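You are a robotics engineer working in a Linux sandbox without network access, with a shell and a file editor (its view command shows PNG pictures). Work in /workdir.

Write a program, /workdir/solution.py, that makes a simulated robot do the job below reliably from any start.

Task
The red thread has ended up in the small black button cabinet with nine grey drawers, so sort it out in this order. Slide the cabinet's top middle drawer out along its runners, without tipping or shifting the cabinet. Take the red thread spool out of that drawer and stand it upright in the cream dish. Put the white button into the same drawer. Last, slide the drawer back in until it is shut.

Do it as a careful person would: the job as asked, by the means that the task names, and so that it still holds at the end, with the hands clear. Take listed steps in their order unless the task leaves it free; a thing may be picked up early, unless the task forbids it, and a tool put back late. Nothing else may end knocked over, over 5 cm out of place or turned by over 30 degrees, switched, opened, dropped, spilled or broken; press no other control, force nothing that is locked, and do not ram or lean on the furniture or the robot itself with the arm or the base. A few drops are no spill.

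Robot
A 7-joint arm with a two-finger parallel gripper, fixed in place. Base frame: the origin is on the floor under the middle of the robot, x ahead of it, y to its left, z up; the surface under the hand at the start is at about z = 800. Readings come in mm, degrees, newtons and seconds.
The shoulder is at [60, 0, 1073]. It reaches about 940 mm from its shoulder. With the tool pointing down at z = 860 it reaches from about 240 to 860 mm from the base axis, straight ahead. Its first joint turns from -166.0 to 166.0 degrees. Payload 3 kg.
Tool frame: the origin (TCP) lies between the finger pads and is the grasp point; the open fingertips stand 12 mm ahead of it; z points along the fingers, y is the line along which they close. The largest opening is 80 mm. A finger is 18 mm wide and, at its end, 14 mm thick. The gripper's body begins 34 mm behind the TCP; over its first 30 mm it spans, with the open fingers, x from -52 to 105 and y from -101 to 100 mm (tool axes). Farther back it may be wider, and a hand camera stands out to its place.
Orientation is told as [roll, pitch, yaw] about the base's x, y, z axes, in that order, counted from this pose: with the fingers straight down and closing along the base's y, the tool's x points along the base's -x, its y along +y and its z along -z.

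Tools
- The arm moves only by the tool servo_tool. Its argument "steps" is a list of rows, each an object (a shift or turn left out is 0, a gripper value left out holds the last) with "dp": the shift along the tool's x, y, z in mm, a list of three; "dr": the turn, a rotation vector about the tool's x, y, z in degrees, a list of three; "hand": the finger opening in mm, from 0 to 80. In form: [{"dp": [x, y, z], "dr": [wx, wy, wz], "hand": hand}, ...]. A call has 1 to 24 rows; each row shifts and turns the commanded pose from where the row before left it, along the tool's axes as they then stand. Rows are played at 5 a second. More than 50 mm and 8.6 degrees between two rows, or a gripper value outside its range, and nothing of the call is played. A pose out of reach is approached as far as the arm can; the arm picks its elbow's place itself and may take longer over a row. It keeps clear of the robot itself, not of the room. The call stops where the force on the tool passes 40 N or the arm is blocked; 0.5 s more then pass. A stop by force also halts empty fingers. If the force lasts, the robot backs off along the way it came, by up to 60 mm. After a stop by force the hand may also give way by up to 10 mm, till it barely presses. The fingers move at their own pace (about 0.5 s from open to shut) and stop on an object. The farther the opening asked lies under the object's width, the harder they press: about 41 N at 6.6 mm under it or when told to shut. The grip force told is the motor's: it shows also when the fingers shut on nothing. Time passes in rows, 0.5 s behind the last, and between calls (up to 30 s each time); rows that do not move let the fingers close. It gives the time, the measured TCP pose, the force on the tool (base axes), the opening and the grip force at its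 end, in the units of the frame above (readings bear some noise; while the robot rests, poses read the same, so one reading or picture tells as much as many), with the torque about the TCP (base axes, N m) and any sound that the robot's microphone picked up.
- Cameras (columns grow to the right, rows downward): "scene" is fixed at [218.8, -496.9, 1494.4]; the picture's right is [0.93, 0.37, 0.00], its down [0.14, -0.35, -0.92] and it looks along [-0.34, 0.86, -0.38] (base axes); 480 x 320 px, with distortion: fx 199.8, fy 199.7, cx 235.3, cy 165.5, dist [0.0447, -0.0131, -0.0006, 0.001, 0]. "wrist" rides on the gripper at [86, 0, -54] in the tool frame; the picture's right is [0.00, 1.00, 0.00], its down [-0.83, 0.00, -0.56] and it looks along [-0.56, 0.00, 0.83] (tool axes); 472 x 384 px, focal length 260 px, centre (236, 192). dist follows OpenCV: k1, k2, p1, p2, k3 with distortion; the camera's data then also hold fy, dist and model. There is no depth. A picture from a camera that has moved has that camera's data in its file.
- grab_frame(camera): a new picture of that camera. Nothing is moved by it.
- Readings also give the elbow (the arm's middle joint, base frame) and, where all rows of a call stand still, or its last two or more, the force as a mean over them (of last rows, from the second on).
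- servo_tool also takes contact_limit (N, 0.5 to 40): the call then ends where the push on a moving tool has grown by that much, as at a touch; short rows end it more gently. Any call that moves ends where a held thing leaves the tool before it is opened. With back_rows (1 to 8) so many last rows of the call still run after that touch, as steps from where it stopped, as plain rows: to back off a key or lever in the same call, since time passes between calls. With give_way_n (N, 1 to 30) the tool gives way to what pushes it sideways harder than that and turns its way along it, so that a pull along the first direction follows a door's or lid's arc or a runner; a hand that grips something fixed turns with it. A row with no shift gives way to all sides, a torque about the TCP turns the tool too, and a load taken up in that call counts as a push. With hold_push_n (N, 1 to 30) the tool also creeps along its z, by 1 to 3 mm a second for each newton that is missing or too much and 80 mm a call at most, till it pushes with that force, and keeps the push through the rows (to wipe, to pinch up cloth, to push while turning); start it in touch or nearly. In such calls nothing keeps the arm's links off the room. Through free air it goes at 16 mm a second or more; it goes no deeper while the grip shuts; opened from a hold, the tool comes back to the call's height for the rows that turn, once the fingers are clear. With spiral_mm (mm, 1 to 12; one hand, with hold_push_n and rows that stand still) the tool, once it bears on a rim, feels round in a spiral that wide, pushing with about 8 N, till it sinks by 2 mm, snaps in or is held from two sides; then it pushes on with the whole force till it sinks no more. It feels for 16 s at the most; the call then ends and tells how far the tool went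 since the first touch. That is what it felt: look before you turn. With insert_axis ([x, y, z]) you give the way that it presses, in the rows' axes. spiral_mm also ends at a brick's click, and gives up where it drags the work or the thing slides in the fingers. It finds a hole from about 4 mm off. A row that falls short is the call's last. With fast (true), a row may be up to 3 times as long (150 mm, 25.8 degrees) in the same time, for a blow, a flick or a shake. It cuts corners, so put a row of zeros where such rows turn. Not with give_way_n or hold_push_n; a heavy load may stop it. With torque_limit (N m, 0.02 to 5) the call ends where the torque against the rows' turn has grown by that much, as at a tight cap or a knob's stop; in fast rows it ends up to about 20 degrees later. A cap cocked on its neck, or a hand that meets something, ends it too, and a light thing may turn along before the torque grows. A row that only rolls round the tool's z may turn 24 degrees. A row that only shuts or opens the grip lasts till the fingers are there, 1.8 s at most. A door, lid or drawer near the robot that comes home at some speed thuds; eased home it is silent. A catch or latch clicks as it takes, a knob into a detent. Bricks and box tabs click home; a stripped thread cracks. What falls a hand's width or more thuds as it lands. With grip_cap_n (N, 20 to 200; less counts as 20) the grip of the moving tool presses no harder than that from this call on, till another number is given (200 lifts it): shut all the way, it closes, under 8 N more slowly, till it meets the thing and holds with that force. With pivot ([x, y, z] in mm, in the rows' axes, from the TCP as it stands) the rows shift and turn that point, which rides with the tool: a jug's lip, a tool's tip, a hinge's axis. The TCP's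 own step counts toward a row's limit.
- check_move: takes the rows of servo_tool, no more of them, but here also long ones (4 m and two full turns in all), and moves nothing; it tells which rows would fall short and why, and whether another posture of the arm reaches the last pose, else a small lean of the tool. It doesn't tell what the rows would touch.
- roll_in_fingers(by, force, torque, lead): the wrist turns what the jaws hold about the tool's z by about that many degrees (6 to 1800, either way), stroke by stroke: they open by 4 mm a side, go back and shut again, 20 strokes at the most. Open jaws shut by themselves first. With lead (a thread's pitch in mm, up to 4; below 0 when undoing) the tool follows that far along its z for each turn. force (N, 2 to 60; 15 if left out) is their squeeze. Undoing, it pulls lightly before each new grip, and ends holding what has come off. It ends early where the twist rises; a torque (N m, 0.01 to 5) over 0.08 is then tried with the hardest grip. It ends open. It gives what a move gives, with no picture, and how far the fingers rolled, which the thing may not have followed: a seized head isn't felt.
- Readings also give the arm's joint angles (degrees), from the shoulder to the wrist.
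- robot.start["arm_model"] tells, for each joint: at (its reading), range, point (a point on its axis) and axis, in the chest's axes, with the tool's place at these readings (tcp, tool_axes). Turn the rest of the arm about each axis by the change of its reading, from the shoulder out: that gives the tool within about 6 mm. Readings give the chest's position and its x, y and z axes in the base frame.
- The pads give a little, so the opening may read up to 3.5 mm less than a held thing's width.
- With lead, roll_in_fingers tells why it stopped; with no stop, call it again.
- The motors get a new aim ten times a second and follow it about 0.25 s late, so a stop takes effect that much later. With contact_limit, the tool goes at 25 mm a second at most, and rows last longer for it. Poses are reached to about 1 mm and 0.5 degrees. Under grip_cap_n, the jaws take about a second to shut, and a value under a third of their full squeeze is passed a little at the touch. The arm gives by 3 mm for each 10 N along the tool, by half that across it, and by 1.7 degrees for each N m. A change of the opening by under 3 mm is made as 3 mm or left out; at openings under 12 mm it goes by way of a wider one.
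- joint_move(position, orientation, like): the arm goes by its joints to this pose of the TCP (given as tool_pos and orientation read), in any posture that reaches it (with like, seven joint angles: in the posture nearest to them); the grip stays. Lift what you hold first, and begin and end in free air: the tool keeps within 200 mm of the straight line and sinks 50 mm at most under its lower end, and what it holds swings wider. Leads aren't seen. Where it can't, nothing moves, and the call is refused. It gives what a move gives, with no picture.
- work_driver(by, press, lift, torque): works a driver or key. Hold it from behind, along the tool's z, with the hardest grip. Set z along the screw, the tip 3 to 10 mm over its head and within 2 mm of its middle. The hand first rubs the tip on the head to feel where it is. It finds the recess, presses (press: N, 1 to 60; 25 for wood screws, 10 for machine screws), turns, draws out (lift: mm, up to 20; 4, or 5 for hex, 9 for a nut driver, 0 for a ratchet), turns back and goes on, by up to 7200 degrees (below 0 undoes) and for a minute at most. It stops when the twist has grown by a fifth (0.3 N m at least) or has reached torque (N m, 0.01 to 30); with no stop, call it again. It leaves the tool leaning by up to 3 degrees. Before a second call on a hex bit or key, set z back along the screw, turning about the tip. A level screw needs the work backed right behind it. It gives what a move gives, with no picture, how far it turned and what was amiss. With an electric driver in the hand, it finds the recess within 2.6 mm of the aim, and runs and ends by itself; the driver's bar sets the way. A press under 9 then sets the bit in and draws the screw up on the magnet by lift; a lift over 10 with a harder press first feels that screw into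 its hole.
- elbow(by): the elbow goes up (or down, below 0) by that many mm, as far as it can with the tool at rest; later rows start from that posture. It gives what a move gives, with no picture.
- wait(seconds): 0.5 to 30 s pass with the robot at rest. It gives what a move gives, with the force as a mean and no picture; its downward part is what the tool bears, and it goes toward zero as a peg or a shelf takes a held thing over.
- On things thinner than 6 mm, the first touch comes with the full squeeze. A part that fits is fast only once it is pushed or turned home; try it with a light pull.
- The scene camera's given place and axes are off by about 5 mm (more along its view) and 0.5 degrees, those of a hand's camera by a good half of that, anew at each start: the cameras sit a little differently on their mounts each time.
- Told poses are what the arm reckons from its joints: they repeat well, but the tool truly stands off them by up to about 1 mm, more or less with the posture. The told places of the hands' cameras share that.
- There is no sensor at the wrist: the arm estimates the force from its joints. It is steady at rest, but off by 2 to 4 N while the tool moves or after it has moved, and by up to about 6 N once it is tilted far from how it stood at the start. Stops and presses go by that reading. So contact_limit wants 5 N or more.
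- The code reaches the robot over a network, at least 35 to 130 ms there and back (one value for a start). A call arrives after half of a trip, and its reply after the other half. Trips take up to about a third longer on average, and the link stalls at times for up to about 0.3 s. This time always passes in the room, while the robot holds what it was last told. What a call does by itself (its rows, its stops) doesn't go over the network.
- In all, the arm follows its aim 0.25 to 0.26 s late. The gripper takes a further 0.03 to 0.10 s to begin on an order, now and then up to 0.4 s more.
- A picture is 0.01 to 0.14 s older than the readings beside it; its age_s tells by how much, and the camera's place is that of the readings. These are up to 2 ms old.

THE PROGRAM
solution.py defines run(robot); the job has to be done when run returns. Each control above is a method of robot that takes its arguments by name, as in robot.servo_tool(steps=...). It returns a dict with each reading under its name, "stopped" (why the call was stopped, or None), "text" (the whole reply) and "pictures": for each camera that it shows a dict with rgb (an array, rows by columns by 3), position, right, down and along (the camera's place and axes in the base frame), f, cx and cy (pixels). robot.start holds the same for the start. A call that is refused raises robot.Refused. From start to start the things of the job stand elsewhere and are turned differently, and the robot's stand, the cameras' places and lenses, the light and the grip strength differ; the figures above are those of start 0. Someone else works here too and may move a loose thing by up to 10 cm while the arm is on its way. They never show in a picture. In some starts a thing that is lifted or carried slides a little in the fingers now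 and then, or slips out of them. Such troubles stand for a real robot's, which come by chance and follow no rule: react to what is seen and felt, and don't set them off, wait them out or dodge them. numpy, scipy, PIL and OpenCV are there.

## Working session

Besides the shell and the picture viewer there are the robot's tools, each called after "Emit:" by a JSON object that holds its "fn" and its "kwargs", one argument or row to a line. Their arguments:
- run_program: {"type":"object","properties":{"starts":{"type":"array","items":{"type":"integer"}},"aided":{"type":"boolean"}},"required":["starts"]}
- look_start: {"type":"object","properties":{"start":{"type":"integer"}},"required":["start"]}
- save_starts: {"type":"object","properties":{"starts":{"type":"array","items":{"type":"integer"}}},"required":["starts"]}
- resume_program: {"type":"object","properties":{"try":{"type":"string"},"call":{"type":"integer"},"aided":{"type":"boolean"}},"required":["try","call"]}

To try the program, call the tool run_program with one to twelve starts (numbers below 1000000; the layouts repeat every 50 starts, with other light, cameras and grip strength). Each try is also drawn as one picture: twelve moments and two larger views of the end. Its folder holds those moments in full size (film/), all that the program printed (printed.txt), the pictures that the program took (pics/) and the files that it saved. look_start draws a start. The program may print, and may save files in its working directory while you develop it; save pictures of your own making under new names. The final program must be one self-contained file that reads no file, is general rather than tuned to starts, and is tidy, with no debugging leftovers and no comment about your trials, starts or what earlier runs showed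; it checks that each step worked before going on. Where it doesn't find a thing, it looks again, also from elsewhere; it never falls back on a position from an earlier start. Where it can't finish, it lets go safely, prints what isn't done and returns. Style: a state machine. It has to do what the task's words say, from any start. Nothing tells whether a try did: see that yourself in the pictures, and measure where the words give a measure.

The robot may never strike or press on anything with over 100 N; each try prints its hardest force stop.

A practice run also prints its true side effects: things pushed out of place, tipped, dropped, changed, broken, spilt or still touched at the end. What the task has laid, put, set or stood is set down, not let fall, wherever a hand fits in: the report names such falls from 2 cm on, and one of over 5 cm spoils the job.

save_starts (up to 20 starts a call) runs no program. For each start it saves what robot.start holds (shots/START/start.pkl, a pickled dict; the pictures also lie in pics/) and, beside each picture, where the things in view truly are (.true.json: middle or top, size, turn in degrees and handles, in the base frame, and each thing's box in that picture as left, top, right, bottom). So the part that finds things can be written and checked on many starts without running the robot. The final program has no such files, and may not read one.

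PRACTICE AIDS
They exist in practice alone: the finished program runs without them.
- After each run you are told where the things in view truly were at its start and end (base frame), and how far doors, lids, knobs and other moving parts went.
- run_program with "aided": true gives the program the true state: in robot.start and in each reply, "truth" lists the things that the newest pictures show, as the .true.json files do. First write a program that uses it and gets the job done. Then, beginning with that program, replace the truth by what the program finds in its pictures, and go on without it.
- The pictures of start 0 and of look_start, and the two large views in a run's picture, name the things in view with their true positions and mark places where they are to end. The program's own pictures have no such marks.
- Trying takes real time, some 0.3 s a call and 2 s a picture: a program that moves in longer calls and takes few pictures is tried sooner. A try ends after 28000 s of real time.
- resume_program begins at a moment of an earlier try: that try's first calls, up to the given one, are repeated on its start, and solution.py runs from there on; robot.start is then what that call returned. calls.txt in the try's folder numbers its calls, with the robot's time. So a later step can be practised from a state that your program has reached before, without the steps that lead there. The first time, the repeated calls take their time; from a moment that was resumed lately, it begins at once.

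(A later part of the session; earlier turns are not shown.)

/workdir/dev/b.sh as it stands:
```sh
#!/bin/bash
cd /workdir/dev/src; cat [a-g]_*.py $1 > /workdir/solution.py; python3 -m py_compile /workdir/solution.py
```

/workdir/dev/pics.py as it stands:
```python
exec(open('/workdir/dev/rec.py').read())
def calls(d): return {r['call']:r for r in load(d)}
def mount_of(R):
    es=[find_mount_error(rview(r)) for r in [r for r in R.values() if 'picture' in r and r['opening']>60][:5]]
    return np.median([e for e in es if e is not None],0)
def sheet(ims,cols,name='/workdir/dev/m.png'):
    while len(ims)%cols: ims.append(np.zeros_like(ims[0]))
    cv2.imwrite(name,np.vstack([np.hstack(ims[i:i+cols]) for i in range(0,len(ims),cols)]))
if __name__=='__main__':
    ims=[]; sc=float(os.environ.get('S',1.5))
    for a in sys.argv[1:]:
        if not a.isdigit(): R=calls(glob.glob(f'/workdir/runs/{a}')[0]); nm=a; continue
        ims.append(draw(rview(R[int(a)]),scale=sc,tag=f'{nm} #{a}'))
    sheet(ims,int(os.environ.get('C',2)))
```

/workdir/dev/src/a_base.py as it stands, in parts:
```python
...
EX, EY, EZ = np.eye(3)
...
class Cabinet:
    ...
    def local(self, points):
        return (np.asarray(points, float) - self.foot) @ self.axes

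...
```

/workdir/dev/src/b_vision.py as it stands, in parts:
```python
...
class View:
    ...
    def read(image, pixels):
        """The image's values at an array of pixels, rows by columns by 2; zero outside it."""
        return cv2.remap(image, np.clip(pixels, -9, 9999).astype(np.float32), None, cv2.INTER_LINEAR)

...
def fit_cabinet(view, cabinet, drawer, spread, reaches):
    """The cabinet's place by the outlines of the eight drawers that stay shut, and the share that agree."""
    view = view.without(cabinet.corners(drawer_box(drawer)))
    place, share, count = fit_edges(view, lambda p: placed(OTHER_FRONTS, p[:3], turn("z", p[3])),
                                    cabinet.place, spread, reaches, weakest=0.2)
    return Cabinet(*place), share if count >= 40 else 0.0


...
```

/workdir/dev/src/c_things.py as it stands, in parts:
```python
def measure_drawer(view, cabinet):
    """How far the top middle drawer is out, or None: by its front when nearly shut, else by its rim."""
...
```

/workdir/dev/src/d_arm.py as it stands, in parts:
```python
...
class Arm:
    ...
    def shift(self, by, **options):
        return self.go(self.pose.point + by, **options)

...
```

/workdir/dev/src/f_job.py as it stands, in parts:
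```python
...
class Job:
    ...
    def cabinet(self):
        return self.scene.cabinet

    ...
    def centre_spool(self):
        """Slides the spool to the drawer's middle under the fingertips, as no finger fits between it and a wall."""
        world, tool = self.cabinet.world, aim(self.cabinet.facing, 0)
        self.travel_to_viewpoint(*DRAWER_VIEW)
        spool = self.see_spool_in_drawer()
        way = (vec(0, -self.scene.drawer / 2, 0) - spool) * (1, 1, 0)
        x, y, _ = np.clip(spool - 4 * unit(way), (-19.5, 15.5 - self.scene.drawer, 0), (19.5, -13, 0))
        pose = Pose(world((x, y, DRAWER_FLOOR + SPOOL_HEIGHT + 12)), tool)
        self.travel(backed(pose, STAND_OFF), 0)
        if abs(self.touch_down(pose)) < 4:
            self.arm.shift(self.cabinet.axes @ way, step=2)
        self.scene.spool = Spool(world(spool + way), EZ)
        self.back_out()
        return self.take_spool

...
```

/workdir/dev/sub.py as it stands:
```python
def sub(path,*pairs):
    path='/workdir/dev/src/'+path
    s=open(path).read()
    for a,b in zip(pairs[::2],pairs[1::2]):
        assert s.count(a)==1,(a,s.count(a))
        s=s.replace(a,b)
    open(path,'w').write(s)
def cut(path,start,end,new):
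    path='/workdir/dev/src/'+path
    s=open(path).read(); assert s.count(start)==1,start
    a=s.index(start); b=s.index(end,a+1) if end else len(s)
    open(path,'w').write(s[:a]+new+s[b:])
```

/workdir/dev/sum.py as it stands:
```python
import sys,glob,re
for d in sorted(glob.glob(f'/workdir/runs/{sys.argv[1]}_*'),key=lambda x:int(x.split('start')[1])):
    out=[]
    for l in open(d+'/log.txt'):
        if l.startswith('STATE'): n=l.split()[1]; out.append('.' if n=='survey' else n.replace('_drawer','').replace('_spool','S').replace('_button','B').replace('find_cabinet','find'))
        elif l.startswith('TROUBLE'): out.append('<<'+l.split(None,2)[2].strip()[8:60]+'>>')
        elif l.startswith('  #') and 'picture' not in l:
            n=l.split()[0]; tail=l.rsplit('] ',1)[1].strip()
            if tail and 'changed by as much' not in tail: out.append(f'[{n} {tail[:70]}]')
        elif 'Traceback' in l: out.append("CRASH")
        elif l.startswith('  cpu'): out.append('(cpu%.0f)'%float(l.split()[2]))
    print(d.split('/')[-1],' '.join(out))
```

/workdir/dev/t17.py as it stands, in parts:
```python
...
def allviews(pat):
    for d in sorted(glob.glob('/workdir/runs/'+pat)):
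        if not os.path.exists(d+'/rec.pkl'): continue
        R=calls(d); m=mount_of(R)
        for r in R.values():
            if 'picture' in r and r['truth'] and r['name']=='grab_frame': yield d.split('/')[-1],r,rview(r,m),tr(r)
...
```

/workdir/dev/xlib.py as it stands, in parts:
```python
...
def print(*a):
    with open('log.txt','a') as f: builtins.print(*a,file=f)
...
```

```bash
cd /workdir && python3 dev/sum.py 018; sed -n '/STATE centre_spool/,/STATE stand_spool/p' runs/018_start15/log.txt | cut -c1-170 | head -42
```

```text
018_start15 find . centreS takeS centreS takeS centreS takeS centreS takeS centreS takeS centreS takeS give_up
STATE centre_spool
  #6 servo 44.9 [231.3, 552.5, 1112.1] [0, 0, 90] F [-1.8, 0.7, -1.2] op 80.0 q [65, 4, 8, 108, -1, 69, -16] 
  #7 picture d=109.4 spool[249, 529, 988]t0 button[231, 591, 968] cab[231, 677, 920]y-90.0t0 dish[239, 434, 813]
  #8 servo 46.4 [250.9, 527.4, 1083.6] [0, 0, 90] F [-0.6, 2.2, -1.9] op 0.0 q [64, 2, 7, 115, 0, 64, -19] 
  #9 servo 47.2 [251.0, 526.5, 1056.8] [0, 0, 90] F [0.1, 2.1, -0.1] op 0.0 q [63, 3, 7, 117, -1, 60, -19] 
  #10 servo 48.8 [251.0, 526.7, 1032.1] [0, 0, 90] F [-0.1, 2.3, 0.7] op 0.0 q [63, 4, 7, 119, -1, 56, -19] 
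  #11 servo 49.8 [250.9, 526.9, 1027.2] [0, 0, 90] F [-0.4, 2.0, -0.9] op 0.0 q [63, 5, 7, 120, -1, 56, -19] 
  #12 servo 52.7 [250.8, 526.7, 1022.5] [0, 0, 90] F [-0.4, 4.0, 0.8] op 0.0 q [63, 5, 7, 120, -1, 55, -19] stopped in row 11: the force on the tool changed by as much as
  #13 servo 55.7 [233.1, 540.1, 1022.8] [0, 0, 90] F [2.0, 1.7, -1.2] op 0.0 q [64, 6, 8, 118, -1, 56, -16] 
  #14 servo 56.5 [233.3, 539.9, 1028.3] [0, 0, 90] F [1.3, -0.3, -2.6] op 0.0 q [64, 6, 8, 118, -1, 56, -16] 
  #15 servo 57.6 [232.7, 540.3, 1083.5] [0, 0, 90] F [1.5, 1.0, -0.9] op 0.0 q [64, 3, 9, 113, -1, 64, -17] 
STATE take_spool
  #16 servo 59.0 [231.2, 541.9, 1065.6] [0, 0, 90] F [-0.6, 2.5, 0.5] op 36.0 q [64, 4, 9, 115, -1, 62, -17] 
  #17 picture d=109.4 spool[248, 530, 988]t0 button[231, 591, 968] cab[231, 677, 920]y-90.0t0 dish[239, 434, 813]
STATE centre_spool
  #18 servo 60.1 [231.7, 552.7, 1110.5] [0, 0, 90] F [0.2, 2.1, -2.7] op 79.5 q [63, 4, 10, 108, -1, 68, -17] 
  #19 picture d=109.4 spool[248, 530, 988]t0 button[231, 591, 968] cab[231, 677, 920]y-90.0t0 dish[239, 434, 813]
  #20 servo 61.6 [251.3, 527.9, 1082.6] [0, 0, 90] F [-0.7, 3.3, -0.1] op 0.0 q [62, 2, 8, 114, 0, 64, -20] 
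  #21 servo 62.4 [251.1, 528.1, 1056.3] [0, 0, 90] F [-0.5, 2.1, -0.1] op 0.0 q [62, 3, 9, 117, -1, 60, -20] 
  #22 servo 64.0 [250.8, 528.3, 1030.7] [0, 0, 90] F [0.9, 3.6, -0.4] op 0.0 q [61, 5, 9, 119, -1, 56, -19] 
  #23 servo 65.0 [250.8, 528.4, 1026.9] [0, 0, 90] F [0.2, 2.2, -1.5] op 0.0 q [61, 5, 9, 119, -1, 56, -19] 
  #24 servo 67.9 [250.8, 528.5, 1022.6] [0, 0, 90] F [1.5, 2.5, -1.8] op 0.0 q [61, 5, 9, 119, -1, 55, -19] stopped in row 12: the force on the tool changed by as much as
  #25 servo 70.7 [234.0, 540.0, 1022.7] [0, 0, 90] F [1.7, 1.8, -0.7] op 0.0 q [62, 6, 10, 118, -1, 56, -17] 
  #26 servo 71.5 [234.2, 539.8, 1028.3] [0, 0, 90] F [0.6, 1.8, -1.7] op 0.0 q [62, 6, 10, 118, -1, 56, -17] 
  #27 servo 72.7 [234.2, 540.4, 1082.7] [0, 0, 90] F [0.6, 2.3, -1.5] op 0.0 q [62, 3, 11, 113, -1, 64, -17] 
STATE take_spool
  #28 servo 74.0 [230.8, 541.3, 1065.9] [0, 0, 90] F [-0.2, 3.8, -1.3] op 36.0 q [62, 4, 11, 115, -1, 62, -16] 
  #29 picture d=109.4 spool[245, 530, 988]t0 button[231, 591, 968] cab[231, 677, 920]y-90.0t0 dish[239, 434, 813]
STATE centre_spool
  #30 servo 75.1 [230.9, 550.8, 1111.2] [0, 0, 90] F [0.8, 0.4, -2.3] op 80.0 q [62, 4, 11, 108, -1, 68, -16] 
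  #31 picture d=109.4 spool[245, 530, 988]t0 button[231, 591, 968] cab[231, 677, 920]y-90.0t0 dish[239, 434, 813]
  #32 servo 76.1 [248.4, 527.0, 1082.0] [0, 0, 90] F [-0.3, 2.2, -0.2] op 0.0 q [60, 2, 10, 115, 0, 64, -19] 
  #33 servo 76.9 [248.5, 527.3, 1055.8] [0, 0, 90] F [-0.3, 0.5, -0.1] op 0.0 q [60, 3, 11, 117, -1, 60, -19] 
  #34 servo 78.5 [248.1, 526.9, 1030.6] [0, 0, 90] F [-0.8, 2.9, -0.9] op 0.0 q [60, 4, 11, 119, -1, 56, -18] 
  #35 servo 79.5 [248.3, 527.3, 1026.8] [0, 0, 90] F [0.1, 2.6, 1.0] op 0.0 q [60, 5, 11, 120, -1, 56, -18] 
  #36 servo 82.3 [248.2, 527.1, 1022.3] [0, 0, 90] F [-0.5, 2.4, 1.3] op 0.0 q [60, 5, 11, 120, -1, 55, -18] stopped in row 11: the force on the tool changed by as much a
  #37 servo 84.9 [233.7, 538.5, 1022.6] [0, 0, 90] F [1.2, 1.4, -1.5] op 0.0 q [61, 6, 12, 118, -2, 56, -16] 
  #38 servo 85.7 [233.6, 538.3, 1028.0] [0, 0, 90] F [0.9, 1.5, -1.6] op 0.0 q [61, 6, 12, 118, -2, 56, -16] 
  #39 servo 86.9 [233.0, 538.2, 1083.7] [0, 0, 90] F [-0.5, 1.0, -2.1] op 0.0 q [60, 3, 12, 114, -1, 64, -17] 
STATE take_spool
  #40 servo 87.8 [230.8, 541.4, 1065.8] [0, 0, 90] F [1.9, 1.0, -1.5] op 36.0 q [60, 4, 13, 114, -1, 62, -16] 
  #41 picture d=109.4 spool[244, 531, 988]t0 button[231, 591, 968] cab[231, 677, 920]y-90.0t0 dish[239, 434, 813]
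```

```bash
cd /workdir && cat > /tmp/e.py <<'EOF'
exec(open('/workdir/dev/sub.py').read())
sub('f_job.py','''            self.arm.shift(self.cabinet.axes @ way, step=2)
''','''            self.arm.shift(-2 * EZ, step=0.7)
            self.arm.shift(self.cabinet.axes @ way, step=2)
''')
EOF
python3 /tmp/e.py && dev/b.sh hooks.py && echo ok
```

```text
ok
```

Emit:
{"fn": "resume_program", "kwargs": {
  "try": "014_start15",
  "call": 25,
  "aided": true
}}

```text
start 15: the program ran to its end; ended at 172 s after 88 calls; force stops 0; side effects: none; picture: runs/019_start15/film.png
truly, at the start (base frame, mm): top centre drawer of the button cabinet middle [230.0, 668.0, 987.0], slid to 0.0 (shut 0.0, open 115.0); button dish top [239.0, 434.0, 806.0], turned 169.0 degrees; button middle [302.0, 339.0, 802.0], turned 31.0 degrees
truly, at the end (base frame, mm): top centre drawer of the button cabinet middle [231.0, 672.0, 987.0], slid to 0.0 (shut 0.0, open 115.0); thread spool middle [238.0, 433.0, 828.0], turned 98.0 degrees; button dish top [239.0, 434.0, 806.0], turned 169.0 degrees; top left drawer of the button cabinet middle [132.0, 672.0, 987.0], slid to 0.0 (shut 0.0, open 115.0); top right drawer of the button cabinet middle [330.0, 672.0, 987.0], slid to 0.0 (shut 0.0, open 115.0); button dish middle [239.0, 434.0, 813.0], turned 169.0 degrees; middle centre drawer of the button cabinet middle [231.0, 672.0, 908.0], slid to 0.0 (shut 0.0, open 115.0); button cabinet middle [231.0, 679.0, 920.0], turned -90.0 degrees; middle left drawer of the button cabinet middle [132.0, 672.0, 908.0], slid to 0.0 (shut 0.0, open 115.0); middle right drawer of the button cabinet middle [330.0, 672.0, 908.0], slid to 0.0 (shut 0.0, open 115.0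); bottom centre drawer of the button cabinet middle [231.0, 672.0, 830.0], slid to 0.0 (shut 0.0, open 115.0); button middle [450.0, 370.0, 802.0], turned -90.0 degrees; bottom left drawer of the button cabinet middle [132.0, 672.0, 830.0], slid to 0.0 (shut 0.0, open 115.0); bottom right drawer of the button cabinet middle [330.0, 672.0, 830.0], slid to 0.0 (shut 0.0, open 115.0)
truly, parts that move: top centre drawer of the button cabinet slides from 0 (shut) to 115 (open) mm: 0 at the start, 0 to 109.4 on the way, 0 at the end; top right drawer of the button cabinet slides from 0 (shut) to 115 (open) mm: 0 at the start, 0 to 0 on the way, 0 at the end; top left drawer of the button cabinet slides from 0 (shut) to 115 (open) mm: 0 at the start, 0 to 0 on the way, 0 at the end; middle centre drawer of the button cabinet slides from 0 (shut) to 115 (open) mm: 0 at the start, 0 to 0 on the way, 0 at the end; middle right drawer of the button cabinet slides from 0 (shut) to 115 (open) mm: 0 at the start, 0 to 0 on the way, 0 at the end; middle left drawer of the button cabinet slides from 0 (shut) to 115 (open) mm: 0 at the start, 0 to 0 on the way, 0 at the end; bottom centre drawer of the button cabinet slides from 0 (shut) to 115 (open) mm: 0 at the start, 0 to 0 on the way, 0 at the end; bottom right drawer of the button cabinet slides from 0 (shut) to 115 (open) mm: 0 at the start, 0 to 0 on the way, 0 at the end
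Done: the spool stands in the dish, the white button is in the drawer, and the drawer is shut.
```

```bash
cd /workdir && python3 dev/sum.py 019; sed -n '/STATE centre_spool/,/STATE stand_spool/p' runs/019_start15/log.txt | cut -c1-130 | head -32
```

```text
019_start15 find . centreS takeS standS parkS pickS (cpu17) standS . pickB putB . shut .
STATE centre_spool
  #6 servo 44.7 [230.3, 550.5, 1110.8] [0, 0, 90] F [0.2, 1.1, -0.9] op 80.0 q [65, 4, 8, 108, 0, 69, -17] 
  #7 picture d=109.4 spool[249, 529, 988]t0 button[231, 591, 968] cab[231, 677, 920]y-90.0t0 dish[239, 434, 813]
  #8 servo 46.2 [250.0, 525.3, 1082.0] [0, 0, 90] F [-0.4, 1.0, -2.2] op 0.0 q [64, 2, 6, 115, 0, 64, -20] 
  #9 servo 47.0 [250.0, 525.6, 1055.2] [0, 0, 90] F [-0.1, -0.4, -0.2] op 0.0 q [64, 3, 7, 117, 0, 60, -19] 
  #10 servo 48.5 [250.3, 525.4, 1030.3] [0, 0, 90] F [0.1, 2.2, 0.3] op 0.0 q [63, 4, 7, 119, -1, 57, -19] 
  #11 servo 49.5 [250.0, 525.5, 1026.1] [0, 0, 90] F [-0.3, 2.5, 1.7] op 0.0 q [63, 5, 7, 120, -1, 56, -19] 
  #12 servo 52.3 [250.0, 525.5, 1022.6] [0, 0, 90] F [-0.2, 1.4, 0.6] op 0.0 q [63, 5, 7, 120, -1, 56, -19] stopped in row 11: the
  #13 servo 53.5 [250.1, 525.6, 1022.5] [0, 0, 90] F [-0.4, 0.5, 4.3] op 0.0 q [63, 5, 7, 120, -1, 56, -19] 
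  #14 servo 56.5 [233.0, 538.3, 1022.5] [0, 0, 90] F [3.2, -1.0, 3.0] op 0.0 q [64, 6, 8, 118, -1, 56, -17] 
  #15 servo 57.2 [231.8, 538.7, 1026.1] [0, 0, 90] F [-0.3, 0.8, -1.2] op 0.0 q [64, 6, 8, 118, -1, 56, -17] 
  #16 servo 58.4 [232.1, 538.4, 1081.9] [0, 0, 90] F [-1.4, 2.7, -2.1] op 0.0 q [64, 3, 9, 114, 0, 64, -17] 
STATE take_spool
  #17 servo 59.7 [230.7, 541.4, 1065.7] [0, 0, 90] F [0.0, 1.4, -1.1] op 36.0 q [64, 4, 9, 115, 0, 61, -17] 
  #18 picture d=109.4 spool[231, 542, 988]t0 button[231, 591, 968] cab[231, 677, 920]y-90.0t0 dish[239, 434, 813]
  #19 servo 60.7 [231.0, 541.6, 1040.9] [0, 0, 90] F [0.7, 2.2, 0.3] op 36.0 q [63, 5, 9, 117, -1, 58, -17] 
  #20 servo 62.2 [231.0, 541.4, 1019.7] [0, 0, 90] F [0.3, 2.0, -1.4] op 36.0 q [63, 6, 9, 118, -1, 55, -17] 
  #21 servo 63.0 [230.9, 541.4, 1019.8] [0, 0, 90] F [0.4, 2.1, -1.5] op 31.0 q [63, 6, 9, 118, -1, 55, -17] 
  #22 servo 64.5 [231.1, 541.7, 1000.3] [0, 0, 90] F [1.7, 1.3, 1.0] op 31.0 q [63, 8, 10, 120, -1, 52, -16] 
  #23 servo 65.5 [231.1, 541.6, 1000.3] [0, 0, 90] F [1.7, 1.3, 0.9] op 16.8 q [63, 8, 10, 120, -1, 52, -16] 
  #24 servo 67.5 [231.4, 541.7, 1090.6] [0, 0, 90] F [1.7, 2.4, -1.0] op 16.8 q [62, 3, 10, 112, 0, 65, -17] 
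STATE stand_spool
```

```bash
cd /workdir && cat > dev/t20.py <<'EOF'
exec(open('/workdir/dev/t17.py').read().split("if __name__=='__main__':\n  for d,r,v")[0])
from collections import defaultdict
E=defaultdict(list)
for d,r,v,T in allviews('01[3459]_*'):
    if 'cab' not in T or 'd' not in T: continue
    cab,share=fit_cabinet(v,T['cab'],T['d'],(8,8,4,3),(6,4,2))
    p=T['cab'].local(v.tcp)
    kind=r['state'] if r['state'] in('shut_drawer','pull_drawer','take_spool') else 'over' if abs(p[0])<20 and p[1]<-170 and abs(p[2]-350)<9 else 'drawer' if abs(p[0])<20 and abs(p[2]-310)<9 else None
    if not kind: continue
    m=measure_drawer(v,cab)
    E[kind,int(round(T['d']/55))].append((np.nan if m is None else m-T['d'],share,*(cab.foot-T['cab'].foot)))
for k,e in sorted(E.items()):
    e=np.array(e); print(k,len(e),'fail',np.isnan(e[:,0]).sum(),'mean',np.nanmean(e,0).round(2),'sd',np.nanstd(e,0).round(2),'minshare',e[:,1].min().round(2))
EOF
python3 dev/t20.py 2>/dev/null
```

```text
('drawer', 2) 24 fail 0 mean [ 0.16  0.92  0.2  -0.26  0.42] sd [0.36 0.03 0.78 0.73 0.51] minshare 0.82
('over', 0) 37 fail 0 mean [ 0.08  1.    0.05 -0.48  0.38] sd [0.17 0.   0.72 1.29 0.75] minshare 0.99
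('over', 1) 8 fail 0 mean [ 0.27  0.99 -0.4  -1.13  0.3 ] sd [0.27 0.02 0.97 0.73 0.56] minshare 0.95
('over', 2) 57 fail 0 mean [ 0.45  0.98  0.25 -0.38  0.43] sd [0.79 0.01 1.01 1.27 0.72] minshare 0.95
('pull_drawer', 0) 16 fail 0 mean [ 0.13  0.95 -0.08 -0.29  0.16] sd [0.49 0.04 0.62 0.63 0.73] minshare 0.86
('pull_drawer', 1) 10 fail 0 mean [ 2.34  0.99 -0.45 -0.07  0.86] sd [5.02 0.01 0.72 0.73 0.88] minshare 0.96
('shut_drawer', 2) 15 fail 3 mean [ 1.67  1.   -0.08 -0.29  0.2 ] sd [6.26 0.   0.88 0.83 1.  ] minshare 1.0
('take_spool', 2) 17 fail 0 mean [ 0.17  0.9   0.01 -0.3   0.17] sd [0.36 0.03 0.84 0.6  0.69] minshare 0.85
```

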